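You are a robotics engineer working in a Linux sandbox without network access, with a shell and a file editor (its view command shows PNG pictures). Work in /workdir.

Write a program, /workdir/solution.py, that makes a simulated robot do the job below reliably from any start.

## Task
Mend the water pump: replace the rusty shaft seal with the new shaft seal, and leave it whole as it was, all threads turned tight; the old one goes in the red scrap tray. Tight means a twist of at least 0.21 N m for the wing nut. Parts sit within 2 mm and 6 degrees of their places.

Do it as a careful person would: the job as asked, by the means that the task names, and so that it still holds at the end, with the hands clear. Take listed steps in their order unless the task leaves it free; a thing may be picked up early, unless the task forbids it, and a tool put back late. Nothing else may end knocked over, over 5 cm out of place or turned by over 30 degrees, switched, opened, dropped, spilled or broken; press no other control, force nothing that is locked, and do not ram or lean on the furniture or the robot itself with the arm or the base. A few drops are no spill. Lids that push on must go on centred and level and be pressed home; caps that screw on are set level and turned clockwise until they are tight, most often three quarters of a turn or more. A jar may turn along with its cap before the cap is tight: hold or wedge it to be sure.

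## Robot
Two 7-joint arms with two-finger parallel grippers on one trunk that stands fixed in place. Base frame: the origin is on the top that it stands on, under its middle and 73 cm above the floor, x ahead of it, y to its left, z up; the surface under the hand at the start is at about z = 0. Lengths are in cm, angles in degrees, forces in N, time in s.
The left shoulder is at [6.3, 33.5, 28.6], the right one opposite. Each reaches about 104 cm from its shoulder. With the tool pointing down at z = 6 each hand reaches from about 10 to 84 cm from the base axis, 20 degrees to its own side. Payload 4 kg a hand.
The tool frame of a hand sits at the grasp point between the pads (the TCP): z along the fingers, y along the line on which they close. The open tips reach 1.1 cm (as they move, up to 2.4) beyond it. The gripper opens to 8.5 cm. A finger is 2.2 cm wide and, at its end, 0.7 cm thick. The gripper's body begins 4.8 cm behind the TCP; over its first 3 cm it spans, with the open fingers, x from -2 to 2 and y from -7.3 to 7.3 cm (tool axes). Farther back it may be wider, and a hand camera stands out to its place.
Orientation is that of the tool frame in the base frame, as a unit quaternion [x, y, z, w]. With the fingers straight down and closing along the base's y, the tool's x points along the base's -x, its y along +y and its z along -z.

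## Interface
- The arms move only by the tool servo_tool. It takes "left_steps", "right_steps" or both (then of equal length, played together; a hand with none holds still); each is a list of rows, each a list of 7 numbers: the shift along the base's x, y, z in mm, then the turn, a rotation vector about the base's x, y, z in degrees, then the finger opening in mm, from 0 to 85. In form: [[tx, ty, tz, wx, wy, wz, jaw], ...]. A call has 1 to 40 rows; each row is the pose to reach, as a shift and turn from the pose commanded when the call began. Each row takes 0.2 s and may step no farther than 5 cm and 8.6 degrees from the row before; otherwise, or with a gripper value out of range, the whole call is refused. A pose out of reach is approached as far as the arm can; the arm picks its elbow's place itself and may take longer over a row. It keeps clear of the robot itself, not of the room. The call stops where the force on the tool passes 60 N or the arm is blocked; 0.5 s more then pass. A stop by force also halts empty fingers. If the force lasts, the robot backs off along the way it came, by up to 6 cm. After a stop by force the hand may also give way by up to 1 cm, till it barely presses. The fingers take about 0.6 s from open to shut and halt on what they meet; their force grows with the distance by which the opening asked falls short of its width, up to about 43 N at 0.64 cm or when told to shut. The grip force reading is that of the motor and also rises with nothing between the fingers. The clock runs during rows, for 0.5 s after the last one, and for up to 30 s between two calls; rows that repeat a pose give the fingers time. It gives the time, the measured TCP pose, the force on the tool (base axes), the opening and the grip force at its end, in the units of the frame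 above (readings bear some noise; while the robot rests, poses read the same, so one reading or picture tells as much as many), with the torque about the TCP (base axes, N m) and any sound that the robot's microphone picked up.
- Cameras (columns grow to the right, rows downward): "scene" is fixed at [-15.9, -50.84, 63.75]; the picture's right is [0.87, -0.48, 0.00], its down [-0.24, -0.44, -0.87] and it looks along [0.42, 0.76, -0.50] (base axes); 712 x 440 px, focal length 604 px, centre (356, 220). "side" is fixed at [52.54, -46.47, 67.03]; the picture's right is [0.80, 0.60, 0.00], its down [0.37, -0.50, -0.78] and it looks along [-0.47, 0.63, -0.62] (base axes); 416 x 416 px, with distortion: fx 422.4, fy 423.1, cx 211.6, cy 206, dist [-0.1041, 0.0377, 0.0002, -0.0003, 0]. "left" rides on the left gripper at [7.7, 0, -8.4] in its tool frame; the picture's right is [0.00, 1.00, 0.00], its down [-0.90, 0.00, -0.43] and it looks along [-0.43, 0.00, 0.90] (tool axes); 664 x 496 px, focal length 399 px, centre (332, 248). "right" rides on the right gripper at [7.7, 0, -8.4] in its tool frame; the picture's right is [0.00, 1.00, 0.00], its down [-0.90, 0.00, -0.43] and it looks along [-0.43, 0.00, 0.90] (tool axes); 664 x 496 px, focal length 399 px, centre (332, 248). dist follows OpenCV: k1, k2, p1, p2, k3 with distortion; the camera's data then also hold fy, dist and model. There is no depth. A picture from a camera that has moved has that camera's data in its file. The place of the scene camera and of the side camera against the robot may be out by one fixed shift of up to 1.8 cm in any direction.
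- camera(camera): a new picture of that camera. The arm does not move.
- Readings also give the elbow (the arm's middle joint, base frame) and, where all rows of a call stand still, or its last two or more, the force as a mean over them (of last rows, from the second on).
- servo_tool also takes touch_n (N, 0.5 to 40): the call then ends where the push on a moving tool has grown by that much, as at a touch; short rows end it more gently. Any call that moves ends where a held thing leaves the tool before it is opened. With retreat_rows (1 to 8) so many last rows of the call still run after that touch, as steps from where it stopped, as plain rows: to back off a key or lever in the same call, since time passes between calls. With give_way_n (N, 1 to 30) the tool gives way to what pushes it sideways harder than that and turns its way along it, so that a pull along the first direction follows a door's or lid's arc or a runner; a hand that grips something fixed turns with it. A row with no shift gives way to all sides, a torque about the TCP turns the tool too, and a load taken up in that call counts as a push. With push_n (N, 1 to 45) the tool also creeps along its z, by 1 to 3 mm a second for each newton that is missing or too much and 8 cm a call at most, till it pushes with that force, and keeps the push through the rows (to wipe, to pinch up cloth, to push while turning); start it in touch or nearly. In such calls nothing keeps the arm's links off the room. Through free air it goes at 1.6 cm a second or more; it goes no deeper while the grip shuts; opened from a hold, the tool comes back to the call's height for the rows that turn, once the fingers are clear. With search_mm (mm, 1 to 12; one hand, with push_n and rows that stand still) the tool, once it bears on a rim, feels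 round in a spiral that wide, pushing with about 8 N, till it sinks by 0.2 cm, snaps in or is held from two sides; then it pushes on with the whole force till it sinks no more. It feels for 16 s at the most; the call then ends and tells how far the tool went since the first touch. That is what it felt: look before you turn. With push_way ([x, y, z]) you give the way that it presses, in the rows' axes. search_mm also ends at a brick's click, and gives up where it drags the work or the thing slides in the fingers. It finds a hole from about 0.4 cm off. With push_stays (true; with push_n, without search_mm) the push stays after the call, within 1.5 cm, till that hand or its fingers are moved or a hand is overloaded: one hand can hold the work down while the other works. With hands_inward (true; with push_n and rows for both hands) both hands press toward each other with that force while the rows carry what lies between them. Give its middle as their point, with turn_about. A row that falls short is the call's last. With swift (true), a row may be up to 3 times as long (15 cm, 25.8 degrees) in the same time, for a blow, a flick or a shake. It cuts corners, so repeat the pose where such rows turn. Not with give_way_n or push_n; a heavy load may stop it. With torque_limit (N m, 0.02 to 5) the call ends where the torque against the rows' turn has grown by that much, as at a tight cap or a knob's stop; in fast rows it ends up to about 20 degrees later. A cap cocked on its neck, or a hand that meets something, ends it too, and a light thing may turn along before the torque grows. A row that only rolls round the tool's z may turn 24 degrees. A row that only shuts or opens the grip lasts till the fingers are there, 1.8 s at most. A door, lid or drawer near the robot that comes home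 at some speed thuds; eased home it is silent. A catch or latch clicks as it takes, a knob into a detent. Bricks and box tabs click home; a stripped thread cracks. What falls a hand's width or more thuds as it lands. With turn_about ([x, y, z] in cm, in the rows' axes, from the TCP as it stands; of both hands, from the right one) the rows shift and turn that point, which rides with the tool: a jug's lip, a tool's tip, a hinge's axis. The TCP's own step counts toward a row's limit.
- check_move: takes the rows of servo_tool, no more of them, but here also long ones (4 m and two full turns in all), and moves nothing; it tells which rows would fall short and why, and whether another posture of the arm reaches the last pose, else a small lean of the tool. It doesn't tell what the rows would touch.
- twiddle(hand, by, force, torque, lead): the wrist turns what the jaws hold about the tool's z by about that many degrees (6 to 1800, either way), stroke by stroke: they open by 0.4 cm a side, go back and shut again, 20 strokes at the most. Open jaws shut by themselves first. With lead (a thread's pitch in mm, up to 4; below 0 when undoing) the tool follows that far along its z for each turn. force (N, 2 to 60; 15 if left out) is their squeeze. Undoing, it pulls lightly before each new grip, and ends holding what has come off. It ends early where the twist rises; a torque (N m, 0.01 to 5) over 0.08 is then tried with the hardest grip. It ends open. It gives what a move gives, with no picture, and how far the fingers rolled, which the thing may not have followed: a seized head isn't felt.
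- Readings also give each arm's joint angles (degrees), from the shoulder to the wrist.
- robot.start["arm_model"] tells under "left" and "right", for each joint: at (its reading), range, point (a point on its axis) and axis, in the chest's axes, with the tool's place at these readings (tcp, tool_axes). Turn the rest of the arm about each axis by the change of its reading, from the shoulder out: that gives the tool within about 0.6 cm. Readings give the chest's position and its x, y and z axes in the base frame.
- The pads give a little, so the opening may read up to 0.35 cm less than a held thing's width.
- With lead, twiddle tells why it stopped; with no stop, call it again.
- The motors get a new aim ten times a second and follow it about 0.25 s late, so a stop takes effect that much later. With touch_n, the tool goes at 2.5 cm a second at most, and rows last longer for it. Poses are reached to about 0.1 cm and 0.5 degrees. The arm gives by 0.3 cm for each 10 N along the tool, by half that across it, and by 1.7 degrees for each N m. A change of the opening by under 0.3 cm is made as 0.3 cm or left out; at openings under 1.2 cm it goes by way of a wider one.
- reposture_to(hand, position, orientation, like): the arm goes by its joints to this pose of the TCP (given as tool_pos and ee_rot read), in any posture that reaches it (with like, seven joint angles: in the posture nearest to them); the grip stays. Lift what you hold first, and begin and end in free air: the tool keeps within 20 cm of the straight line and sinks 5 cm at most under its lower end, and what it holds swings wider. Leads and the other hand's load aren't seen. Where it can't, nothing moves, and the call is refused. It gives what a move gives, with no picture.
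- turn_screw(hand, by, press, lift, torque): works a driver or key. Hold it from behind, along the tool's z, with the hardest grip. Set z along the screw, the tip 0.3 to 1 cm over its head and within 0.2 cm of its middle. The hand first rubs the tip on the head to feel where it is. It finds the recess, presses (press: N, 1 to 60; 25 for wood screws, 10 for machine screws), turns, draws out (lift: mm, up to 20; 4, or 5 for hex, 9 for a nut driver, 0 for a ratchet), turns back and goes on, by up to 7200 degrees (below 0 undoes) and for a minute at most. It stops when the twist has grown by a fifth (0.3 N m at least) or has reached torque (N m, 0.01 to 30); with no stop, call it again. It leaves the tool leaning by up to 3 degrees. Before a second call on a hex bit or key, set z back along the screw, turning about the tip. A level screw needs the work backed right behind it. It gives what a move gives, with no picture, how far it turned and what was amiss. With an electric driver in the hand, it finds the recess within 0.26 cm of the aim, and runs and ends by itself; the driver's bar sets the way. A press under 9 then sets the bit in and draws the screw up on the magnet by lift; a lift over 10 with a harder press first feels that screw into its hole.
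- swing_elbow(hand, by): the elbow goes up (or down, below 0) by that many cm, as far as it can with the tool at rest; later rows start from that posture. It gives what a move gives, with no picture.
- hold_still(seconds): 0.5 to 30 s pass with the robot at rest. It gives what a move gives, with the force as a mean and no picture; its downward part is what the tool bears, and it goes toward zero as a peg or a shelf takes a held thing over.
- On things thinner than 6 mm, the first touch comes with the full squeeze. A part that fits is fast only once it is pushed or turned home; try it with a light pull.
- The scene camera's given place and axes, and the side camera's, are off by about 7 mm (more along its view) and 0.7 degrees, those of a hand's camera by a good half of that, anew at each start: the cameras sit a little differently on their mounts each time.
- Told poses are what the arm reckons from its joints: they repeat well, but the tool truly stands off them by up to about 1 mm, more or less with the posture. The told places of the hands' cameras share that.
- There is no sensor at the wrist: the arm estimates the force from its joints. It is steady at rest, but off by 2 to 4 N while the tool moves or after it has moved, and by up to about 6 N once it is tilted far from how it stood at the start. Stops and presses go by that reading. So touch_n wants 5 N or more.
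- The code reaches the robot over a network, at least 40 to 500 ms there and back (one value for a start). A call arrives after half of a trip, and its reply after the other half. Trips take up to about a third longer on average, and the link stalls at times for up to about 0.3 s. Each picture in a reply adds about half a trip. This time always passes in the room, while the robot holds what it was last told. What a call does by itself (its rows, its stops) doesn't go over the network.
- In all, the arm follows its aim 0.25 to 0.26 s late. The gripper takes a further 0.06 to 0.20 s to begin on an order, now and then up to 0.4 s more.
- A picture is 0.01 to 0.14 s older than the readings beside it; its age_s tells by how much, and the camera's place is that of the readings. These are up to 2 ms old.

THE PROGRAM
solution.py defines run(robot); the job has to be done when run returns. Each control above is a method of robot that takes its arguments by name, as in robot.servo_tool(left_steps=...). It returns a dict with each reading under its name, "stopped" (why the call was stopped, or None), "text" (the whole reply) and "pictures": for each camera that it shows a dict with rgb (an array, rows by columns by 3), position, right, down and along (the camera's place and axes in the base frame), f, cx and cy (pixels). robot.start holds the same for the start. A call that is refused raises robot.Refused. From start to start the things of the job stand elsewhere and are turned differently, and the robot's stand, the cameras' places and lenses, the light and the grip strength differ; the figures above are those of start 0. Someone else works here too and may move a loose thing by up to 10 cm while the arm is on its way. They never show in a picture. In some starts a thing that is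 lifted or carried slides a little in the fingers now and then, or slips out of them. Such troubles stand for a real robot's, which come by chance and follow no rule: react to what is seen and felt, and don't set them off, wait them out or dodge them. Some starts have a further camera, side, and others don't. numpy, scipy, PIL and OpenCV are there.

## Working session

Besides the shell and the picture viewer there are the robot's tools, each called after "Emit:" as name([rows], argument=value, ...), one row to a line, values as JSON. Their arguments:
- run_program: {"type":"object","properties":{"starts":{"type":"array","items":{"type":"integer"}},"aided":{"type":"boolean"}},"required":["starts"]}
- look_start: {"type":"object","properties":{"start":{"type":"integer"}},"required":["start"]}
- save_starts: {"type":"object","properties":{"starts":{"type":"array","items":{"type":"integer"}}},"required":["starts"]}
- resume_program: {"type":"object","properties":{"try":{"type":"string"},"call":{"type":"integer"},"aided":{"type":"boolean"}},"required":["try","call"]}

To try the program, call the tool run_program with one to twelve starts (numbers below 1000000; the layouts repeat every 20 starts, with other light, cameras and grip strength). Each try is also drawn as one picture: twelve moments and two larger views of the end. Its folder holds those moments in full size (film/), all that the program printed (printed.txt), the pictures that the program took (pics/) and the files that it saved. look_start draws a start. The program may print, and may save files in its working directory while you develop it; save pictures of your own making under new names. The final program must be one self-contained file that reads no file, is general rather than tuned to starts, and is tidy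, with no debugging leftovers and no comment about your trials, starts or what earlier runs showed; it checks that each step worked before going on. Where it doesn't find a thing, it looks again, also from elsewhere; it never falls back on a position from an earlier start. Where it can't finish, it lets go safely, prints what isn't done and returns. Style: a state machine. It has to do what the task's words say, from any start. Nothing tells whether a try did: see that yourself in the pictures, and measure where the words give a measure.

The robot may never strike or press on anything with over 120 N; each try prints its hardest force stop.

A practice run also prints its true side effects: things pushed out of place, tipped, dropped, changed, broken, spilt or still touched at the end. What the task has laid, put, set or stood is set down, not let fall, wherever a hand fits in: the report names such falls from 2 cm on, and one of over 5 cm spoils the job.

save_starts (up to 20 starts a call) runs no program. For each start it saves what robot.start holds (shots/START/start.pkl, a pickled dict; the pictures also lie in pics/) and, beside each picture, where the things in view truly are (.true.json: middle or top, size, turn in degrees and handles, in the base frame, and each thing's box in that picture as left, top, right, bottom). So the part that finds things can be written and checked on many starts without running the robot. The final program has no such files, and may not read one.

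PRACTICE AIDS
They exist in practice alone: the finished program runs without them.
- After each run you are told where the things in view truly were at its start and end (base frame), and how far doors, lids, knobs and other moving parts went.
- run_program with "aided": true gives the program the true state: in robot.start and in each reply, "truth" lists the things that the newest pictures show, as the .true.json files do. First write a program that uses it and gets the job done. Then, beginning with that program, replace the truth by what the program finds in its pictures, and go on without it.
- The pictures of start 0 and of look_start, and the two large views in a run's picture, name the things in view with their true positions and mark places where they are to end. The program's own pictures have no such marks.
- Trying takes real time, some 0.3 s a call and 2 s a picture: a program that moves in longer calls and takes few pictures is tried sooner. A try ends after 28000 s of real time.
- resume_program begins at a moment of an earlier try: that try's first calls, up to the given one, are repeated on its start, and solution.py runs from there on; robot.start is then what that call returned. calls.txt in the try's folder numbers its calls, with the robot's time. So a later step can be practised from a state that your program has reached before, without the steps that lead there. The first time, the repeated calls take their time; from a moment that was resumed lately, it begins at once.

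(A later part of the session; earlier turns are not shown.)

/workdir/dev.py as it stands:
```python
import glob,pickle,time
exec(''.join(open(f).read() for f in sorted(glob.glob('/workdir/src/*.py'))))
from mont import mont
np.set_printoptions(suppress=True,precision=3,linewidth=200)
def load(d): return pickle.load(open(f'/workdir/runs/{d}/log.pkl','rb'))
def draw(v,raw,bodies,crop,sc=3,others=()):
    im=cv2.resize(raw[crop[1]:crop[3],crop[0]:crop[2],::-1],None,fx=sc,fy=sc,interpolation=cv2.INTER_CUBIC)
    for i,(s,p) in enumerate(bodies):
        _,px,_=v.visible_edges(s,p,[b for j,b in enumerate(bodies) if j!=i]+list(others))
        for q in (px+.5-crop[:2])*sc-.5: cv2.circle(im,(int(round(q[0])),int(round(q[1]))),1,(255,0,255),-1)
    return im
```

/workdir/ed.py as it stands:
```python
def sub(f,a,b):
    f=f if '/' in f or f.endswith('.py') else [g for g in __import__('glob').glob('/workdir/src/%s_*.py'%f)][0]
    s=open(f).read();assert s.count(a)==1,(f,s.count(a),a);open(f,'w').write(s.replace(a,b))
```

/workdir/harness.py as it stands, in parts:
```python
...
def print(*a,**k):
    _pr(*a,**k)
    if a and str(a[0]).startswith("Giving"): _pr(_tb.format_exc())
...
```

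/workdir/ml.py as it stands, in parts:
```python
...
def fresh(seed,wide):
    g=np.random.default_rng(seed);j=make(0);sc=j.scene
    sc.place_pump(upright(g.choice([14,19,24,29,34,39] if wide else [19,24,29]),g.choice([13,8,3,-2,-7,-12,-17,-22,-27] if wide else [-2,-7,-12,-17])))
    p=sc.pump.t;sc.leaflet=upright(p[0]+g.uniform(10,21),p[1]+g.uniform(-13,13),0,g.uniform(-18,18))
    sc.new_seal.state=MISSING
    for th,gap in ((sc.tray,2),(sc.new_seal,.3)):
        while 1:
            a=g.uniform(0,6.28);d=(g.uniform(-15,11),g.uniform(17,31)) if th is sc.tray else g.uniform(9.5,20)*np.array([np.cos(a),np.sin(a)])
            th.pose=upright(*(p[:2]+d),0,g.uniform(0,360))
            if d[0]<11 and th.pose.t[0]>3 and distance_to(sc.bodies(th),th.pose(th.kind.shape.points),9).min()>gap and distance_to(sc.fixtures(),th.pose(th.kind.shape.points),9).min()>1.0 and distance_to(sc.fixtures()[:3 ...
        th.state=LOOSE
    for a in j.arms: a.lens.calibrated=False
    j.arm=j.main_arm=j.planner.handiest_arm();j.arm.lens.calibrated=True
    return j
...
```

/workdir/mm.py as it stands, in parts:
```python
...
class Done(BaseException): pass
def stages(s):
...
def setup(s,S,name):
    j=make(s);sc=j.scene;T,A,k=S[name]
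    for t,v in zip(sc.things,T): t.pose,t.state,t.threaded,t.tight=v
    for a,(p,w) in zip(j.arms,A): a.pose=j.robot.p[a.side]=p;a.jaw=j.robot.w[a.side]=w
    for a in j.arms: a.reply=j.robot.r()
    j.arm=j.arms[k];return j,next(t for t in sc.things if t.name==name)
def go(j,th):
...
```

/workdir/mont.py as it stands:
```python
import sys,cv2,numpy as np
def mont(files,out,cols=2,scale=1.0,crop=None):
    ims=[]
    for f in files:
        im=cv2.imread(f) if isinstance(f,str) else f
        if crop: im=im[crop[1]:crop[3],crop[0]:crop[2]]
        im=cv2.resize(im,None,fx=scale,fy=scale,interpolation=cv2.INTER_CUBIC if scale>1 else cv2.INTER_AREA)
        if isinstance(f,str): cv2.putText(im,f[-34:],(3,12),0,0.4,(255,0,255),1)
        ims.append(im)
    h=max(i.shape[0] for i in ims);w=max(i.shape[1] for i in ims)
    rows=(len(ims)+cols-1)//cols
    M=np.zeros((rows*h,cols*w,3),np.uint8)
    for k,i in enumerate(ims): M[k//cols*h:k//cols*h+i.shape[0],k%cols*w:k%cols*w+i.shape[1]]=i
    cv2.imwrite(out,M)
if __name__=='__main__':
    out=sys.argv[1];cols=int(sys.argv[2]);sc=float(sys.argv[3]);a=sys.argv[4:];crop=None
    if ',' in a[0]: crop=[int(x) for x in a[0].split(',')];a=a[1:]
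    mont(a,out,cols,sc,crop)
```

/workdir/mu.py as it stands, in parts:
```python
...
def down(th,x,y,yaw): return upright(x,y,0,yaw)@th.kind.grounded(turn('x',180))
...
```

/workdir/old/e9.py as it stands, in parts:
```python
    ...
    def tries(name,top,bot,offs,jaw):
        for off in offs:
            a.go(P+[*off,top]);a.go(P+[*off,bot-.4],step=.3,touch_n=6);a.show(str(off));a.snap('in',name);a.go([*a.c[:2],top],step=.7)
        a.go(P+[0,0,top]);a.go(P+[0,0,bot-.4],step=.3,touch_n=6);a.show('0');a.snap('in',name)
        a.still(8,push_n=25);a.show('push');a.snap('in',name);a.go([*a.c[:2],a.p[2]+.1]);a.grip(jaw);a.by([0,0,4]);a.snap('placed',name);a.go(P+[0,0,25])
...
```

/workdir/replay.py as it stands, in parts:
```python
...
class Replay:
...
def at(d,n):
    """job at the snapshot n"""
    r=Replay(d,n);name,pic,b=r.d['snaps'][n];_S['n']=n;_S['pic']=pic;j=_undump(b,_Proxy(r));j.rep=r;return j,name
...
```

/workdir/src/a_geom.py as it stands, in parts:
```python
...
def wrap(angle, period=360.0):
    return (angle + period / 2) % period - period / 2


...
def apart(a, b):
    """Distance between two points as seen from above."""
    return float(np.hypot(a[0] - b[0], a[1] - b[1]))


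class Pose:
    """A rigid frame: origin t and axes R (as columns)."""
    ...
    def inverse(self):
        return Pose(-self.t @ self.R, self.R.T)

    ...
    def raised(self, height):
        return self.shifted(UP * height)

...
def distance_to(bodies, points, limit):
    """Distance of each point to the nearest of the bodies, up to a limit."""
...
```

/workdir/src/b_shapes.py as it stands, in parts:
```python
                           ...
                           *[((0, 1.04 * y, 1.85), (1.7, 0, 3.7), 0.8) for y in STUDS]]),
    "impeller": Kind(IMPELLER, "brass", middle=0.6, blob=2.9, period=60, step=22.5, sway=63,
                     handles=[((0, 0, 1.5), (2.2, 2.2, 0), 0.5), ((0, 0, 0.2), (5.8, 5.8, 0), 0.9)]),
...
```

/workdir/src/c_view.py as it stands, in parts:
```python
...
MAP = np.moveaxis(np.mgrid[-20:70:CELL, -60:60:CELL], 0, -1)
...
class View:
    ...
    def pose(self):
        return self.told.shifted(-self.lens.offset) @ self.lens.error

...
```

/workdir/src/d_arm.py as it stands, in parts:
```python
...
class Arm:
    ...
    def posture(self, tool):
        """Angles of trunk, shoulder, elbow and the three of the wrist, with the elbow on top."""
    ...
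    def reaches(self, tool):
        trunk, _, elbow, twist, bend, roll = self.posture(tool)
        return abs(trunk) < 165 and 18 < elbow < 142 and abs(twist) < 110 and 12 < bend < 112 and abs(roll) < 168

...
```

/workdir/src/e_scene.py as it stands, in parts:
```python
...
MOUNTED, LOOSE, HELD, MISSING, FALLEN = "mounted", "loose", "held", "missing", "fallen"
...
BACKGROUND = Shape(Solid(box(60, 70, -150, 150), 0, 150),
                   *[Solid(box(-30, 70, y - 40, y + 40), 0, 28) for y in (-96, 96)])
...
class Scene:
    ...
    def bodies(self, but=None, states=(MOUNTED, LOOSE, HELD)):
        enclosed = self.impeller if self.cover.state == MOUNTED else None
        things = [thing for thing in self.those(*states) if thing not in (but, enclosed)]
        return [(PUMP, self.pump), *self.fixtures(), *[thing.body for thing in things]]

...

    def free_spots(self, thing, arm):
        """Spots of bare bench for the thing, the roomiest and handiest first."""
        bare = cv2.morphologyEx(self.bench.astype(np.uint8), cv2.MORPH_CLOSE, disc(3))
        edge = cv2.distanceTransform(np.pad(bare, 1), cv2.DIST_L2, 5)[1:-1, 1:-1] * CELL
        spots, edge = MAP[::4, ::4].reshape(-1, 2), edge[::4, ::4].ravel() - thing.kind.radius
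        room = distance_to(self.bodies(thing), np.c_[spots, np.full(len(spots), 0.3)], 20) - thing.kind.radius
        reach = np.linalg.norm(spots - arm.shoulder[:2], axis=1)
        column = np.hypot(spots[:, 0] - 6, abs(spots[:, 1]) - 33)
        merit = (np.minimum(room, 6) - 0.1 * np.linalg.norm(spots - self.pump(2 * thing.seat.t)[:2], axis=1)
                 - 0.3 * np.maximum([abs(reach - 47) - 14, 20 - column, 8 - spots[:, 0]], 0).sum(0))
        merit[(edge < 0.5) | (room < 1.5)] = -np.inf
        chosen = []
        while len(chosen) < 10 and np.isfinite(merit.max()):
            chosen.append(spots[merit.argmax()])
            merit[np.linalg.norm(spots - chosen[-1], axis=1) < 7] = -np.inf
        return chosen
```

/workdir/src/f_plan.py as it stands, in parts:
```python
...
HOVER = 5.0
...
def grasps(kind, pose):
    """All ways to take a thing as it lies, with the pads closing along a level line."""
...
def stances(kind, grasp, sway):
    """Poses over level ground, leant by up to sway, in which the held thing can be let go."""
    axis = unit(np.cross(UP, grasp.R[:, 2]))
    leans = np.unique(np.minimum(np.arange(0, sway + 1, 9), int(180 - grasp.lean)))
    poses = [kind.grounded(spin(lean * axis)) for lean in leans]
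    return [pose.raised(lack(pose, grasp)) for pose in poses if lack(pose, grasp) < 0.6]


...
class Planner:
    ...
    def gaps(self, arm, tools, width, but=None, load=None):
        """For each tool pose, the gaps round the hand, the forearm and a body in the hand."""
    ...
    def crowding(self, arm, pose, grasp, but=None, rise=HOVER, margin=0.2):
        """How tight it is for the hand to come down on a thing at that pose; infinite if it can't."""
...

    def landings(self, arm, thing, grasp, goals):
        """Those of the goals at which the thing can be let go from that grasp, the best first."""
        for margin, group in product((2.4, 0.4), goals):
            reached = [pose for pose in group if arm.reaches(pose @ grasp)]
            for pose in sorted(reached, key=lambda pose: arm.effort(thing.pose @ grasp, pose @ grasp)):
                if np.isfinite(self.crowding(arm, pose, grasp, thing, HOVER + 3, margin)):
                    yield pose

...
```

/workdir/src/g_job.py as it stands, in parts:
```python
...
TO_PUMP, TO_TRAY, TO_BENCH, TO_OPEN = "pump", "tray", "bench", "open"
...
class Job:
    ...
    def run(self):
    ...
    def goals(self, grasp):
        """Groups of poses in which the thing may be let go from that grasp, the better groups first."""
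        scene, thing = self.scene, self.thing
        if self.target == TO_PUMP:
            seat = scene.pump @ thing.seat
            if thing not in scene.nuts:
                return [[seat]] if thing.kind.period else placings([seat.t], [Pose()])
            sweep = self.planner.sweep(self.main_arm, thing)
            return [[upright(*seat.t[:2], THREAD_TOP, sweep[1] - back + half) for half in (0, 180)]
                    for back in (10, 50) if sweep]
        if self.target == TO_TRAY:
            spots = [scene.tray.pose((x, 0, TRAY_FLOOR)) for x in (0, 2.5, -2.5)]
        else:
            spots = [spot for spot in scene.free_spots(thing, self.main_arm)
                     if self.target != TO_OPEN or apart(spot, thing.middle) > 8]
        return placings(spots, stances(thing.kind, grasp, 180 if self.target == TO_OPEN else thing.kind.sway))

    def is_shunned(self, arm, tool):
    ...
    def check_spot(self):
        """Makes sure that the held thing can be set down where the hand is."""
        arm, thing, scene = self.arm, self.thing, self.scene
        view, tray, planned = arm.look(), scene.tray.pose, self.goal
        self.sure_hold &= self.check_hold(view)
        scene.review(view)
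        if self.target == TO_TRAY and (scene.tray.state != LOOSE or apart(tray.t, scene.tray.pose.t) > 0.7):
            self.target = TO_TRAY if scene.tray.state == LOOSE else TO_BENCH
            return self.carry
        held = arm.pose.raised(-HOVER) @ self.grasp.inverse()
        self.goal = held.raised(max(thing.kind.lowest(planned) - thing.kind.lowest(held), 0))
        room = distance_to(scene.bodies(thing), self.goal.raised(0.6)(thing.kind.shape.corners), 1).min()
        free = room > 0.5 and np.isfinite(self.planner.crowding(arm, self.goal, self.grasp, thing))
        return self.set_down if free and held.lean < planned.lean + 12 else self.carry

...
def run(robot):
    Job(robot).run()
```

```bash
cd /workdir && cat > t38.py <<'E'
from replay import *
B={}
for d in sorted(glob.glob('runs/02[56]_*')):
    d=d[5:];s=int(d.split('start')[1])%20
    r=Replay(d);sn=r.d['snaps'];ns=sorted(sn)
    for n in ns:
        if n<150: continue
        j,name=at(d,n)
        if j.scene.impeller.state==LOOSE: break
    B[s]=j.scene.bench;print(d,n,int(B[s].sum()),end=' | ')
pickle.dump(B,open('benches.pkl','wb'));print(sorted(B),MAP[0,0],MAP[-1,-1],MAP.shape)
cv2.imwrite('v/m.png',np.vstack([np.hstack([np.pad(B.get(s,B[0]).astype(np.uint8)*255,2,constant_values=128) for s in range(k,k+5)]) for k in (0,5,10,15)]))
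E
timeout 550 python3 t38.py
```

```text
025_start60 165 86619 | 025_start61 162 92394 | 025_start63 163 97480 | 025_start64 169 92078 | 025_start65 160 90192 | 025_start66 165 82093 | 025_start67 164 82315 | 025_start69 163 87012 | 025_start70 161 93216 | 025_start71 210 98973 | 025_start79 163 85905 | 025_start86 164 82260 | 026_start106 163 81461 | 026_start62 164 89787 | 026_start68 157 85959 | 026_start72 161 88583 | 026_start73 162 90709 | 026_start74 162 92536 | 026_start75 164 86245 | 026_start77 164 92170 | 026_start78 159 89648 | 026_start87 179 90287 | 026_start96 166 99067 | 026_start99 165 87897 | [0, 1, 2, 3, 4, 5, 6, 7, 8, 9, 10, 11, 12, 13, 14, 15, 16, 17, 18, 19] [-20. -60.] [69.75 59.75] (360, 480, 2)
```

View /workdir/v/m.png

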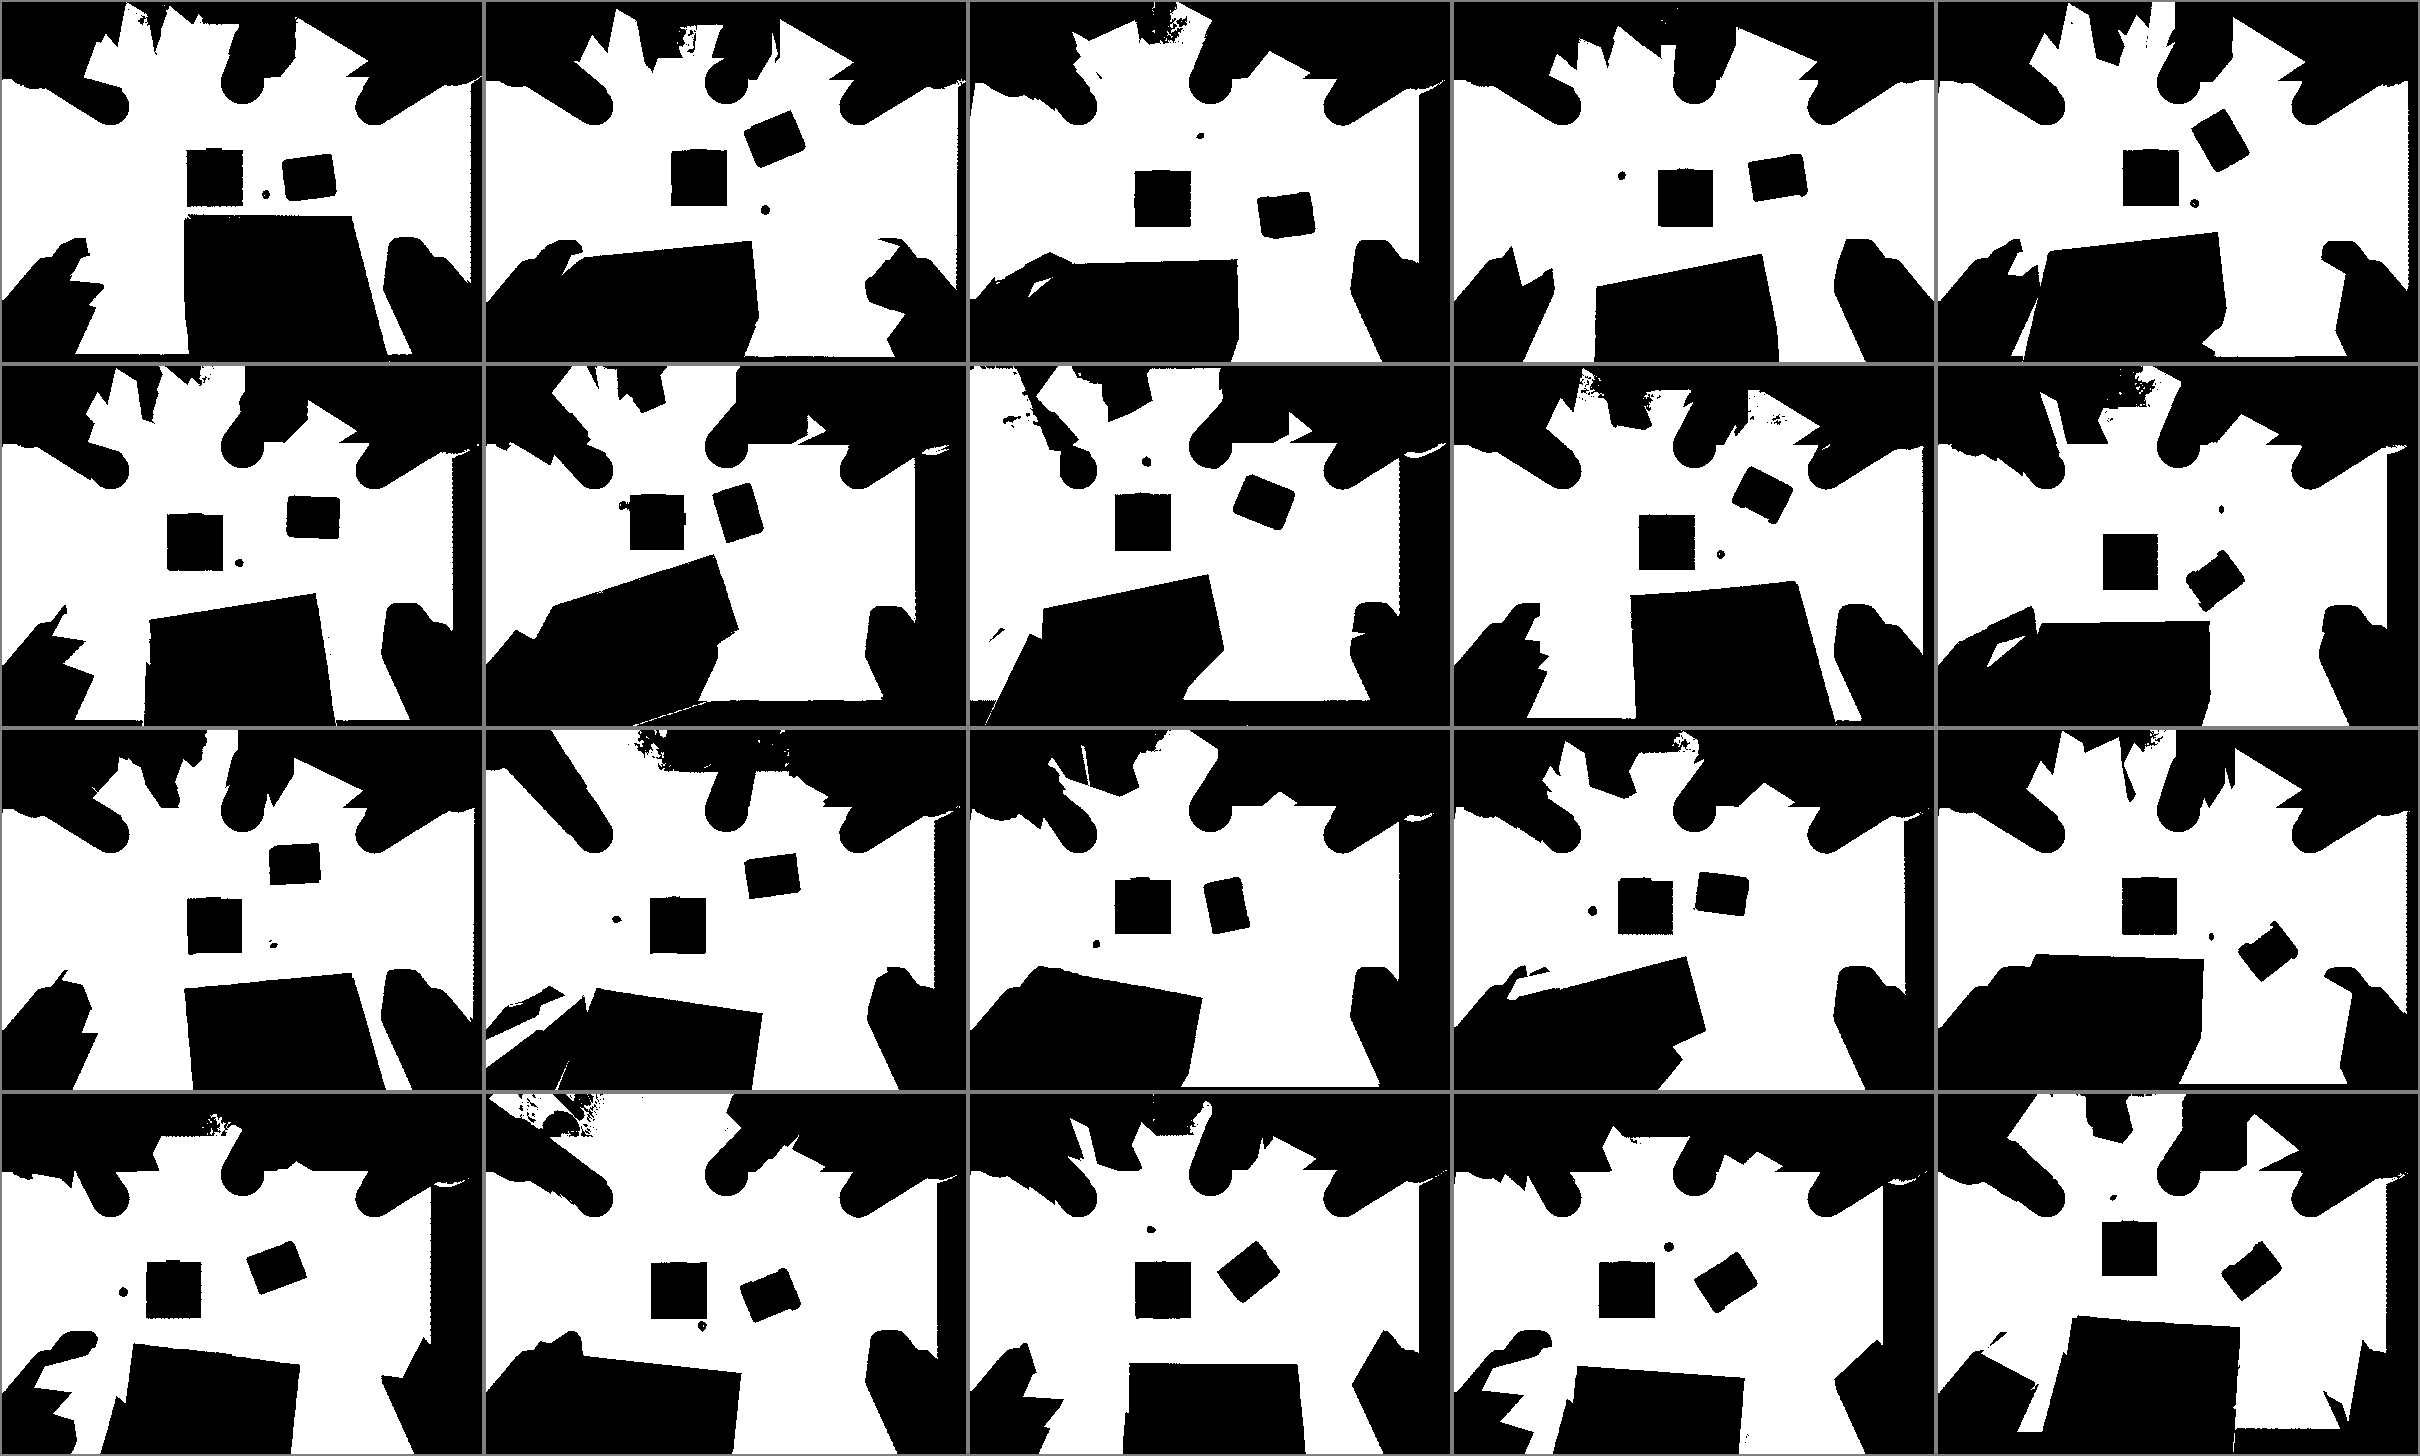

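```bash
cd /workdir && sed -i "s/^    sc.bench=.*/    sc.bench=pickle.load(open('\/workdir\/benches.pkl','rb'))[s]/" mock.py && sed -i "s/^    sc.new_seal.state=MISSING/    sc.new_seal.state=MISSING;sc.bench=(abs(MAP[...,1])<47)\&(MAP[...,0]>2)\&(MAP[...,0]<58)/" ml.py && cat > t39.py <<'E'
from mu import *
j,th=setup(19,stages(19),'new seal');sc=j.scene;th=j.thing=j.watch=sc.impeller;p=j.planner;arm=j.arm
print([(t.name,t.state,t.pose.t.round()[:2]) for t in sc.things])
th.pose=down(th,28.4,1.6,10);print(np.array(sc.free_spots(th,arm)).tolist())
j.target=TO_BENCH;seen=set()
for g in grasps(th.kind,th.pose):
    t=th.pose@g;tilt=round(np.degrees(np.arcsin(t.R[2,0])))
    if abs(tilt)<45 or g.width<5 or (tilt,round(t.t[2],2)) in seen: continue
    seen.add((tilt,round(t.t[2],2)));L=list(p.landings(arm,th,g,j.goals(g)))
    print(tilt,'z%.2f'%t.t[2],[round(s.lean) for s in stances(th.kind,g,63)],[(int(l.t[0]),int(l.t[1]),int(wrap((l@g).yaw))) for l in L])
print(*go(j,th),len(j.trace))
E
timeout 570 python3 t39.py
```

```text
[('scrap tray', 'loose', array([30., 12.])), ('cover', 'loose', array([45., 29.])), ('impeller', 'loose', array([31.,  1.])), ('first wing nut', 'loose', array([ 25., -27.])), ('second wing nut', 'loose', array([18.,  3.])), ('rusty seal', 'loose', array([30., 12.])), ('new seal', 'loose', array([  6., -16.]))]
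[[11.0, 1.0], [31.0, 1.0], [31.0, -10.0], [59.0, 23.0], [10.0, 10.0], [6.0, -9.0], [16.0, -26.0], [41.0, 42.0], [-4.0, -14.0], [60.0, 31.0]]
-50 z2.89 [63] [(-4, -14, -180), (-4, -13, 160)]
-50 z3.11 [63] [(-4, -14, -180), (-4, -13, 160)]
-50 z3.43 [63] [(-4, -14, -180), (-4, -13, 160)]
-50 z3.74 [63] [(-4, -14, -180), (-4, -13, 160)]
-45 z2.94 [] []
-45 z3.17 [] []
-45 z3.48 [] []
-45 z3.80 [] []
45 z2.94 [] []
45 z3.17 [] []
45 z3.48 [] []
45 z3.80 [] []
50 z2.89 [] []
50 z3.11 [] []
50 z3.43 [] []
50 z3.74 [] []
55 z2.81 [] []
55 z3.03 [] []
55 z3.35 [] []
55 z3.66 [] []
60 z2.72 [] []
60 z2.94 [] []
60 z3.26 [] []
60 z3.57 [] []
65 z2.61 [63] [(40, 41, 80), (-4, -13, -20)]
65 z2.84 [63] [(40, 41, 80), (-4, -13, -20)]
65 z3.15 [63] [(40, 41, 80), (-4, -13, -20), (-4, -14, 0)]
65 z3.47 [63] []
ok impeller 28.4:1.6:-170 (pump+9+14) lb[-50>67 l63 @-4,-14] cpu20  1
```

```bash
cd /workdir && python3 drops.py '028_*' '030_*' | grep -E '^0|l1[3-8][0-9] s' | cut -c1-260; cat build.py; sed -n 1,200p harness.py | cut -c1-240 | tail -42
```

```text
028_start1 
028_start4 
  DROP impeller (24,-7,23) S#368 @(24,-7,12.4 l179 s0.79 ERR1.8 tl0) aT#380(l bench t50 w5.8) !take: the impeller does not come off Rw5.75 aT#391(l bench t50 w5.8) !take: the impeller does not come off Rw5.80 aT#403(l bench t50 w5.8) !take: the impeller does n
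028_start8 
  DROP impeller (27,-13,23) S#329 @(55,-25,1.9 l179 s0.83) aT#385(l bench t50 w5.8) hF(l180/180) cw5.72 cw5.72 S#395 @(56,-27,1.9 l179 s0.85) aT#439(l bench t65 w5.8) S#447 @(56,-27,1.9 l179 s0.85) aT#497(l bench t50 w5.8) hF(l179/180) cw5.76 cw5.76 hT(l100/10
028_start9 
028_start11 
  DROP first nut (20,-16,20) S#75 @(25,-21,1.9 l178 s0.79) aT#92(l open t25 w2.9) hF(l179/179) cw1.40 hT(l99/98) D(t56) S#109 @(33,4,0.0 l0 s0.74)  => next
028_start13 
028_start16 
028_start22 
  DROP first nut (29,-18,23) S#309 @(42,-17,1.8 l179 s0.76) aT#329(l open t35 w1.5) hF(l174/180) cw1.47 hT(l99/105) D(t40) S#345 @(23,-26,-0.0 l0 s0.72) aT#358(l pump t0 w3.2) cw3.15 hT(l0/0) M  => next
028_start26 
  DROP impeller (21,-16,27) S#286 @(29,-18,1.8 l179 s0.92) aT#303(l open t5 w5.8) hF(l148/179) cw5.78 hT(l99/131) D(t54) S#318 @(45,13,1.9 l179 s0.90) aaT#345(l bench t50 w5.8) hF(l179/180) cw5.59 hT(l63/63) D(t68) S#359 @(40,14,-0.0 l0 s0.71) aT#373(l pump t0
  DROP first nut (26,-32,8) S#448 @(21,-30,1.8 l178 s0.75) aT#464(l open t40 w2.0) hF(l176/179) cw1.41 hT(l99/96) D(t44) S#480 @(39,11,0.7 l91 s0.75) aT#493(l bench t5 w3.2) hF(l96/95) cw2.20 cw2.20 hT(l54/52) D(t38) S#505 @(41,10,0.7 l91 s0.71) aT#524(l bench
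028_start30 
028_start38 
028_start45 
  DROP impeller (25,-10,23) S#219 @(37,-5,1.9 l178 s0.92) aT#235(l open t25 w5.8) hF(l179/179) cw5.71 hT(l108/108) D(t47) S#250 @(29,12,1.9 l179 s0.87) aT#264(l bench t50 w5.8) hF(l179/180) cw5.68 hT(l63/64) D(t66) S#280 @(31,5,-0.0 l0 s0.71) aT#295(l pump t0 
  DROP cover (16,-17,21) S#335 @(9,-23,5.9 l165 s0.84) aT#349(l open t15 w2.3) hU(l166/162) cw2.35 !carry: the left arm was stopped Rw2.23 cw2.20 hF(l81/34) D(t83) S#370 @(40,53,-0.0 l0 s0.80) aT#386(l pump t15 w3.4) cw3.13 hT(l0/0) M  => next
030_start0 
  DROP cover (15,-13,24) S#183 @(6,-16,5.5 l139 s0.85) a!approach: there is no free way Rw3.40 a!approach: there is no free way Rw3.80 a!approach: there is no free way Rw3.80 a!approach: there is no free way Rw3.36 a!approach: there is no free way Rw3.36 a!app
  DROP first nut (32,-21,11) S#943 @(35,-21,1.9 l180 s0.76) aT#957(l open t25 w3.2) !miss first  S#963 @(36,-18,0.7 l90 s0.73) aT#980(l bench t45 w3.2) hF(l90/90) cw3.04 S#990 @(37,-19,0.7 l89 s0.76) aT#1004(l bench t40 w3.2) S#1012 @(34,-16,0.8 l93 s0.74) aT#
030_start2 
030_start3 
030_start5 
  DROP impeller (28,-4,23) S#253 @(26,8,1.8 l179 s0.87) aT#268(l bench t50 w5.8) hF(l179/180) cw5.68 hT(l63/62) D(t68) S#284 @(39,34,-0.0 l0 s0.73) aT#301(l pump t0 w2.2) cw2.04 hT(l0/0) M  => next
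030_start6 
  DROP cover (34,-4,41) S#342 @(29,11,5.5 l139 s0.80) aT#364(l bench t55 w2.4) hF(l139/137) cw2.24 hF(l31/39) D(t60) S#382 @(34,14,-0.0 l0 s0.81) aT#395(l pump t0 w3.4) cw3.41 hT(l0/0) M  => next
030_start7 
  DROP impeller (36,-7,32) S#179 @(25,-11,2.6 l178 s0.89) aaT#211(l open t40 w5.8) hF(l176/179) cw5.72 hT(l99/97) D(t43) S#227 @(49,10,1.9 l179 s0.88) aT#242(l bench t50 w5.8) hF(l180/180) cw5.68 S#259 @(44,28,-0.0 l0 s0.73)  => next
030_start10 
  DROP first nut (29,-14,20) S#71 @(42,-13,1.8 l180 s0.73) aT#88(l open t60 w2.0) hF(l174/180) cw1.41 hT(l81/83) D(t38) S#104 @(24,-22,-0.0 l0 s0.73)  => next
030_start12 
030_start14 
030_start15 
030_start17 
  DROP impeller (25,-10,20) S#249 @(14,9,1.9 l178 s0.91) aT#268(l bench t50 w5.8) hU(l178/179) cw5.60 hT(l65/65) D(t65) S#284 @(40,10,-0.0 l0 s0.72) aT#296(l pump t0 w2.3) cw2.16 hT(l0/0) M  => next
030_start19 
"""build.py final | dev [extra.py ...] [@run:call]"""
import sys,glob,re,pickle,base64
def source(): return ''.join(open(f).read() for f in sorted(glob.glob('/workdir/src/*.py')))
def dev_source():
    s=source();job=s[s.index('class Job'):]
    names=re.findall(r'    def (\w+)\(self\):',job)
    states=[n for n in names if re.search(r'self\.%s\b(?!\()'%n,job)]
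    return s+'\nSTATES=%r\n'%states+open('/workdir/harness.py').read()
if __name__=='__main__':
    s=source() if sys.argv[1]=='final' else dev_source()
    for a in sys.argv[2:]:
        if a[0]=='@':
            run,n=a[1:].split(':');s+="\nCFG['snap']=%r\n"%base64.b64encode(pickle.dumps(pickle.load(open(f'/workdir/runs/{run}/log.pkl','rb'))['snaps'][int(n)]))
        else: s+='\n'+(open(a).read() if a.endswith('.py') else a)+'\n'
    open('/workdir/solution.py','w').write(s);exec(s,{'__name__':'x'});print(len(s.split('\n')),'lines')
        return r
    g.__name__=name;setattr(cls,name,g)
class _Stop(BaseException): pass
def _state(name):
    def before(job):
        print('[%s] #%d t%.0f cpu%.0f'%(name,_S['n'],_S['t'],_tm.process_time()),job.arm.side,job.thing and job.thing.name,job.target,_fp(job.arm.pose),'w%.2f'%job.arm.width)
        _S['snaps'].setdefault(_S['n'],(name,_S['pic'],_dump(job)))
        if CFG['stop'] and CFG['stop'](name,job): raise _Stop()
    _wrap(Job,name,before)
import inspect as _in
_pr=print
def print(*a,**k):
    _pr(*a,**k)
    if a and str(a[0]).startswith("Giving"): _pr(_tb.format_exc())
for _n in STATES: _state(_n)
def _rv(shown,m,scene,view,*a):
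    for t,(st,p) in zip(scene.things,m):
        if t.state!=st or (p is not None and np.linalg.norm(p.t-t.pose.t)>.25): print('   pic%d review'%(_S['pic']-1),t.name,st,'->',t.state,_fp(t.pose),'s%.2f'%view.score(t.kind,t.pose,scene.bodies(t)),_true(t))
_wrap(Scene,'review',lambda s,*a:[(t.state,t.pose) for t in s.things],_rv)
_wrap(Scene,'inspect',None,lambda r,m,s,v,t:print('   pic%d inspect'%(_S['pic']-1),t.name,_fp(t.pose),'s%.2f'%v.score(t.kind,t.pose,s.bodies(t)),_true(t)))
_wrap(Job,'check_hold',lambda j,v:v.tool@j.grasp.inverse(),lambda r,m,j,v:print('   pic%d hold'%(_S['pic']-1),r,_fp(j.thing.pose),'slid',(j.thing.middle-m(j.thing.kind.middle))@v.tool.R,spin_of(j.thing.pose.R@m.R.T)@v.tool.R,'s%.2f'%v.score
def _fh(r,m,j):
    t=j.thing;t.pose=j.arm.measured@j.grasp.inverse();print('   pic%d hold'%(_S['pic']-1),'Found' if (j.grasp.t!=m).any() else 'Unknown',_fp(t.pose),'slid 0 0 0 0 0 0 misfit%.2f'%misfit(t.kind,j.grasp),_true(t))
_wrap(Job,'find_hold',lambda j:j.grasp.t,_fh)
_wrap(Scene,'adopt',None,lambda r,m,s,t,vs,f,l:(l<SURE or t.state==LOOSE) and print('   pic%d relocate'%(_S['pic']-1),t.name,t.state,*([_fp(t.pose),'s%.2f'%np.mean([v.score(t.kind,t.pose,s.bodies(t)) for v in vs]),_true(t)] if t.state==LOOS
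_wrap(Job,'calibrate',None,lambda r,m,j:print('   calibrated',j.arm.side,_fp(j.scene.pump),j.arm.lens.error.t,spin_of(j.arm.lens.error.R),'leaflet',_fp(j.scene.leaflet)))
_wrap(Arm,'feel',None,lambda r,m,a,z,f:r>.01 and print('   feel short %.2f at z %.2f'%(r,a.pose.t[2]),a.reading('contact_force')))
_wrap(Job,'drive',None,lambda r,m,j,a,**k:(j.arm.squeeze>2.5 or abs(r)>1) and print('   drive %.0f left %.0f g%.1f'%(a,r,j.arm.squeeze),j.arm.reading('torque')[2],j.arm.reading('contact_force')))
def run(robot):
    robot=_Proxy(robot)
    try:
        if CFG['snap']:
            name,_,b=_pk.loads(_b64.b64decode(CFG['snap']));job=_undump(b,robot);state=getattr(job,name)
        else: job=Job(robot);state=None
        if CFG['hook']: state=CFG['hook'](job) or state
        if state: job.survey=state
        job.run()
    except _Stop: print('dev stop')
    except Exception: print(_tb.format_exc())
    finally:
        if not CFG.get('offline'):
            _pk.dump(dict(start={k:v for k,v in robot.start.items() if k!='pictures'},log=_S['log'],snaps=_S['snaps']),open('log.pkl','wb'));print('\n'*2000)
```

```bash
cd /workdir && cat > /tmp/e2.py <<'E'
from ed import *
sub('b','step=22.5, sway=63','step=22.5, sway=72')
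sub('e','''        merit[(edge < 0.5) | (room < 1.5)] = -np.inf
        chosen = []
        while len(chosen) < 10 and''','''        merit[(edge < 0.5) | (room < 1.5) | (spots[:, 0] < 0)] = -np.inf
        chosen = []
        while len(chosen) < 20 and''')
E
PYTHONPATH=. python3 /tmp/e2.py; grep -n -A8 'def _dump' harness.py | cut -c1-200; (timeout 1500 python3 mu.py 19:32.5:-2.5 19:55.8:34 0:10 > /tmp/u0 2>&1 &);(timeout 1500 python3 mu.py 19:28.4:1.6 19:8.8:11.1 19:55.4:20 10:20 > /tmp/u1 2>&1 &); for i in $(seq 56); do sleep 10; pgrep -f mu.py >/dev/null || break; done; cat /tmp/u0 /tmp/u1 | sed 's/impeller //'
```

```text
31:def _dump(job):
32-    f=_io.BytesIO();_P(f).dump(job);return _zl.compress(f.getvalue())
33-def _undump(b,robot):
34-    class U(_pk.Unpickler):
35-        def persistent_load(s,i): return {'robot':lambda:robot,'none':lambda:None,'kind':lambda:KINDS[i[1]],'cls':lambda:globals()[i[1]]}[i[0]]()
36-    job=U(_io.BytesIO(_zl.decompress(b))).load();job.overviews=[];job.views=[];job.__dict__.setdefault("tour",[]);job.__dict__.setdefault("examined",[]);[a.__dict__.setdefault("trail",[]) for a in 
37-_TN={'cover':'cover','impeller':'impeller','rusty seal':'rusty','new seal':'new shaft','scrap tray':'tray'}
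38-def _true(thing):
39-    T=[t for t in _S['truth'] or [] if _TN.get(thing.name,'nut') in t['name'] and 'centre' in t]
19 ok 32.5:-2.5:-170 (pump+14+10) lb[-40>68 l72 @10,10] cpu28  1
19 ok 55.8:34.0:-170 (pump+37+46) lo[-35>55 l90 @36,47] lb[60>-48 l72 @31,0] cpu58  2
0 ok 18.4:-20.6:-131 (pump-6-14) lb[-50>58 l72 @51,-24] cpu22  1
0 ok 13.5:6.1:-64 (pump-11+13) lb[-45>63 l72 @27,-31] cpu12  1
1 ok 37.0:-11.4:-28 (pump+13-4) lb[55>-53 l72 @8,-19] cpu15  1
1 ok 31.0:-20.2:18 (pump+7-13) lb[55>-53 l72 @34,-21] cpu18  1
2 ok 12.6:-4.6:-28 (pump-16+7) lb[-50>67 l63 @13,-2] cpu15  1
2 ok 14.5:-28.0:66 (pump-15-16) lb[55>-53 l72 @19,4] cpu18  1
3 ok 40.0:4.6:-252 (pump+11+7) lb[-40>68 l72 @29,-27] cpu18  1
3 ok 17.2:-0.4:84 (pump-12+2) lb[-40>68 l72 @29,-27] cpu17  1
4 ok 4.0:-12.6:-8 (pump-20-6) lb[60>-48 l72 @8,-12] cpu15  1
4 ok 31.6:8.5:74 (pump+8+16) lb[-50>58 l72 @2,-14] cpu14  1
5 FAIL 30.6:-30.5:6 (pump+7-19)  cpu32 {'Giving up: could not carry the impeller.': 1} 0
5 ok 32.2:-24.2:-3 (pump+8-12) lb[-45>63 l72 @13,2] cpu18  1
6 ok 5.3:-20.3:-47 (pump-14-3) lo[-15>57 l108 @36,36] lb[55>-53 l72 @30,7] cpu59  2
6 ok 19.9:-33.5:-142 (pump+1-16) lb[-40>68 l72 @39,30] cpu16  1
7 ok 5.6:-14.3:-80 (pump-13+3) lo[-20>52 l108 @52,20] lb[60>-48 l72 @13,-2] cpu64  2
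19 ok 28.4:1.6:-170 (pump+9+14) lb[-50>67 l63 @31,-35] cpu28  1
19 ok 8.8:11.1:-170 (pump-10+23) lb[60>-48 l72 @31,0] cpu9  1
```

```bash
cd /workdir && sleep 200; cat /tmp/u0 /tmp/u1 | sed 's/impeller //' | tail -n +18; cat > t40.py <<'E'
from mu import *
_fp=lambda p:'(%.1f %.1f %.1f y%.0f t%.0f)'%(*p.t,wrap(p.yaw),np.degrees(np.arcsin(p.R[2,0])))
a=sys.argv[1].split(':');s=int(a[0]);j,th=setup(s,stages(s),'impeller');j.watch=th;th.pose=down(th,*map(float,a[1:]));t0=time.time()
def wrapm(n):
    f=getattr(Job,n)
    def g(j):
        print('%.0f'%(time.time()-t0),n,j.arm.side,j.thing.name,j.target,_fp(j.arm.pose),flush=True)
        if n=='carry' and j.tries['carry the impeller']==2:
            load=(th.kind.shape,j.grasp.inverse());t=j.arm.pose
            print([(h,j.arm.reaches(t.raised(h)),j.arm.posture(t.raised(h)).round().tolist(),round(float(x.min()),2),int(x.argmin())) for h in (0,3,7,12,17,23,30) for x in [j.planner.gaps(j.arm,[t.raised(h)],j.arm.width,load=load)]]);raise Done()
        return f(j)
    g.__name__=n;setattr(Job,n,g)
for n in ('plan','approach','take','carry','make_room'): wrapm(n)
print(go(j,th))
E
timeout 300 python3 t40.py 5:30.6:-30.5:186
```

```text
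7 ok 28.3:-2.3:-164 (pump+9+15) lb[-40>68 l72 @46,32] cpu17  1
8 ok 28.9:-26.9:-39 (pump+5-20) lb[55>-53 l72 @33,-26] cpu17  1
8 ok 10.6:-1.5:-141 (pump-13+6) lo[20>-43 l117 @28,-31] lb[60>-48 l72 @25,10] cpu48  2
9 ok 38.2:-21.8:37 (pump+9-10) lo[20>-43 l117 @13,-2] lb[-50>58 l72 @45,18] cpu80  2
9 ok 32.2:-30.3:-210 (pump+3-18) lb[55>-53 l72 @13,-2] cpu15  1
19 ok 28.4:1.6:-170 (pump+9+14) lb[-50>67 l63 @31,-35] cpu28  1
19 ok 8.8:11.1:-170 (pump-10+23) lb[60>-48 l72 @31,0] cpu9  1
19 FAIL 55.4:20.0:-170 (pump+36+32)  cpu598 {'approach: there is no free way': 11, 'Giving up: could not bring the impeller ': 1} 0
10 ok 38.6:6.0:-131 (pump+10+13) lb[-45>63 l72 @33,12] cpu14  1
10 ok 21.4:-25.6:-27 (pump-8-19) lb[-50>58 l72 @46,-24] cpu17  1
11 ok 40.1:-0.4:37 (pump+11+12) lb[55>-53 l72 @22,-28] cpu18  1
11 ok 40.6:-9.9:-206 (pump+12+2) lb[55>-53 l72 @13,-4] cpu16  1
('meh', "impeller 30.6:-30.5:6 (pump+7-18)  cpu16 {'0 plan left impeller bench (24.0 -12.0 1': 1, '14 approach left impeller bench (24.0 -1': 1, '14 take left impeller bench (30.8 -29.9 ': 1, '14 carry left impeller bench (30.8 -29.9': 1, '15 carry left impeller bench (27.7 4.3 7': 1, '16 carry left impeller bench (27.7 4.3 7': 1, '[(0, np.False_, [-93.0, 42.0, 142.0, 98.': 1}")
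```

```bash
cd /workdir && pkill -f mu.py; cat > /tmp/e3.py <<'E'
from ed import *
sub('e','''    def free_spots(self, thing, arm):
        """Spots of bare bench for the thing, the roomiest and handiest first."""''','''    def free_spots(self, thing, arm, least_room=1.5):
        """Spots of bare bench for the thing, the roomiest and handiest first."""''')
sub('e','''        room = distance_to(self.bodies(thing), np.c_[spots, np.full(len(spots), 0.3)], 20) - thing.kind.radius
''','''        bodies = self.bodies(thing) + [(BACKGROUND, Pose())]
        room = distance_to(bodies, np.c_[spots, np.full(len(spots), 0.3)], 20) - thing.kind.radius
''')
sub('e','(room < 1.5)','(room < least_room)')
sub('g','''        else:
            spots = [spot for spot in scene.free_spots(thing, self.main_arm)
                     if self.target != TO_OPEN or apart(spot, thing.middle) > 8]
''','''        elif self.target == TO_BENCH:
            spots = scene.free_spots(thing, self.main_arm)
        else:
            spots = [spot for spot in scene.free_spots(thing, self.main_arm, 5) if apart(spot, thing.middle) > 8]
''')
sub('g','''        free = room > 0.5 and np.isfinite(self.planner.crowding(arm, self.goal, self.grasp, thing))
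''','''        free = room > 0.5 and self.planner.can_land(arm, thing, self.grasp, self.goal, 0.2)
''')
sub('f','''    def landings(self, arm''','''    def can_land(self, arm, thing, grasp, pose, margin):
        return np.isfinite(self.crowding(arm, pose, grasp, thing, HOVER + 3, margin))

    def landings(self, arm''')
sub('f','''                if np.isfinite(self.crowding(arm, pose, grasp, thing, HOVER + 3, margin)):
                    yield''','''                if self.can_land(arm, thing, grasp, pose, margin):
                    yield''')
E
PYTHONPATH=. python3 /tmp/e3.py; cat > t41.py <<'E'
from mu import *
import cProfile,pstats
j,th=setup(9,stages(9),'impeller');j.watch=th;th.pose=down(th,38.2,-21.8,217)
cProfile.run('print(go(j,th))','/tmp/prof');pstats.Stats('/tmp/prof').sort_stats('cumtime').print_stats(22)
E
(timeout 1500 python3 mu.py 5:6 12:20 > /tmp/u1 2>&1 &); timeout 500 python3 t41.py | cut -c1-150 | grep -v '^$'
```

```text
('ok', 'impeller 38.2:-21.8:37 (pump+9-10) lo[20>-43 l117 @45,18] lb[60>-48 l72 @13,-2] cpu104 ')
Thu Dec 24 19:09:13 2026    /tmp/prof
         22322255 function calls (22322227 primitive calls) in 103.575 seconds
   Ordered by: cumulative time
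   List reduced from 292 to 22 due to restriction <22>
   ncalls  tottime  percall  cumtime  percall filename:lineno(function)
        1    0.000    0.000  103.575  103.575 {built-in method builtins.exec}
        1    0.000    0.000  103.575  103.575 <string>:1(<module>)
        1    0.000    0.000  103.575  103.575 /workdir/mm.py:21(go)
        1    0.003    0.003  103.574  103.574 <string>:1344(run)
        2    0.064    0.032   99.617   49.808 <string>:1519(plan)
       21    0.183    0.009   98.224    4.677 <string>:1282(transfer)
    20254   13.418    0.001   55.648    0.003 <string>:180(distance_to)
    18558    0.403    0.000   47.145    0.003 <string>:1187(crowding)
       21    0.000    0.000   44.258    2.108 {built-in method builtins.next}
       23    0.019    0.001   44.258    1.924 <string>:1290(<genexpr>)
    14280    1.023    0.000   43.532    0.003 <string>:1172(gaps)
     1509    0.053    0.000   43.094    0.029 <string>:1497(goals)
     1509    4.029    0.003   40.355    0.027 <string>:1075(free_spots)
   653559   18.033    0.000   33.440    0.000 <string>:144(distance)
  1010492   18.554    0.000   18.554    0.000 {method 'reduce' of 'numpy.ufunc' objects}
   919611   11.173    0.000   11.441    0.000 <string>:75(local)
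   104596    3.052    0.000   10.673    0.000 <string>:756(posture)
   437924    0.316    0.000    9.940    0.000 {method 'max' of 'numpy.ndarray' objects}
     4463    0.031    0.000    7.415    0.002 <string>:1258(in_view)
     4463    0.479    0.000    6.955    0.002 <string>:522(in_sight)
```

```bash
cd /workdir && cat /tmp/u1 | sed 's/impeller //'; grep -E '^\[' runs/030_start5/printed.txt | awk '{n=substr($2,2)+0} n>=253 && n<=286' | cut -c1-100; python3 -c "
import pickle;d=pickle.load(open('runs/030_start5/log.pkl','rb'));print([(n,v[0]) for n,v in d['snaps'].items() if 250<n<290])"
```

```text
5 ok 30.6:-30.5:6 (pump+7-19) lb[60>-48 l72 @29,4] cpu17  1
5 ok 32.2:-24.2:-3 (pump+8-12) lb[-45>63 l72 @13,2] cpu15  1
12 ok 30.1:-4.2:-97 (pump+6+13) lb[-45>63 l72 @37,-16] cpu18  1
12 ok 34.3:-27.8:-101 (pump+10-11) lb[55>-53 l72 @38,-7] cpu16  1
13 ok 37.3:-27.3:-248 (pump+13-15) lb[-40>68 l72 @11,-6] cpu13  1
13 ok 10.4:-3.2:-138 (pump-14+9) lb[-45>63 l72 @25,-34] cpu18  1
14 ok 30.9:-19.5:73 (pump+7-13) lo[30>-42 l108 @51,26] lb[-50>58 l72 @26,-37] cpu87  2
[choose] #253 t715 cpu156 left impeller pump (27.16 -6.14 22.93 y163.7 l179.8) w1.28
[search] #253 t715 cpu156 left impeller bench (27.16 -6.14 22.93 y163.7 l179.8) w1.28
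[scan] #253 t715 cpu156 left impeller bench (27.16 -6.14 22.93 y163.7 l179.8) w1.28
[choose] #256 t720 cpu157 left impeller bench (31.37 -7.27 18.86 y165.0 l180.0) w8.52
[scan] #256 t720 cpu157 left impeller bench (31.37 -7.27 18.86 y165.0 l180.0) w8.52
[choose] #259 t725 cpu159 left impeller bench (34.58 -1.85 17.16 y-150.0 l165.0) w8.52
[scan] #259 t725 cpu159 left impeller bench (34.58 -1.85 17.16 y-150.0 l165.0) w8.52
[choose] #262 t732 cpu201 left impeller bench (29.37 2.14 17.16 y-105.0 l165.0) w8.52
[plan] #262 t732 cpu201 left impeller bench (29.37 2.14 17.16 y-105.0 l165.0) w8.52
[approach] #262 t732 cpu212 left impeller bench (29.37 2.14 17.16 y-105.0 l165.0) w8.52
[take] #268 t773 cpu213 left impeller bench (25.86 7.41 8.04 y124.2 l130.0) w7.12
[find_hold] #272 t782 cpu213 left impeller bench (25.77 7.47 5.24 y120.8 l129.9) w5.68
[carry] #273 t782 cpu228 left impeller bench (25.77 7.47 5.24 y120.8 l129.9) w5.68
[check_spot] #279 t815 cpu229 left impeller bench (38.77 33.44 7.72 y-128.3 l112.5) w5.68
[set_down] #280 t815 cpu231 left impeller bench (38.77 33.44 7.72 y-128.3 l112.5) w5.68
[choose] #284 t825 cpu233 left impeller bench (38.74 33.52 7.44 y-128.4 l112.4) w7.04
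[search] #284 t825 cpu233 left impeller bench (38.74 33.52 7.44 y-128.4 l112.4) w7.04
[scan] #284 t825 cpu233 left impeller bench (38.74 33.52 7.44 y-128.4 l112.4) w7.04
[(253, 'choose'), (256, 'choose'), (259, 'choose'), (262, 'choose'), (268, 'take'), (272, 'find_hold'), (273, 'carry'), (279, 'check_spot'), (280, 'set_down'), (284, 'choose')]
```

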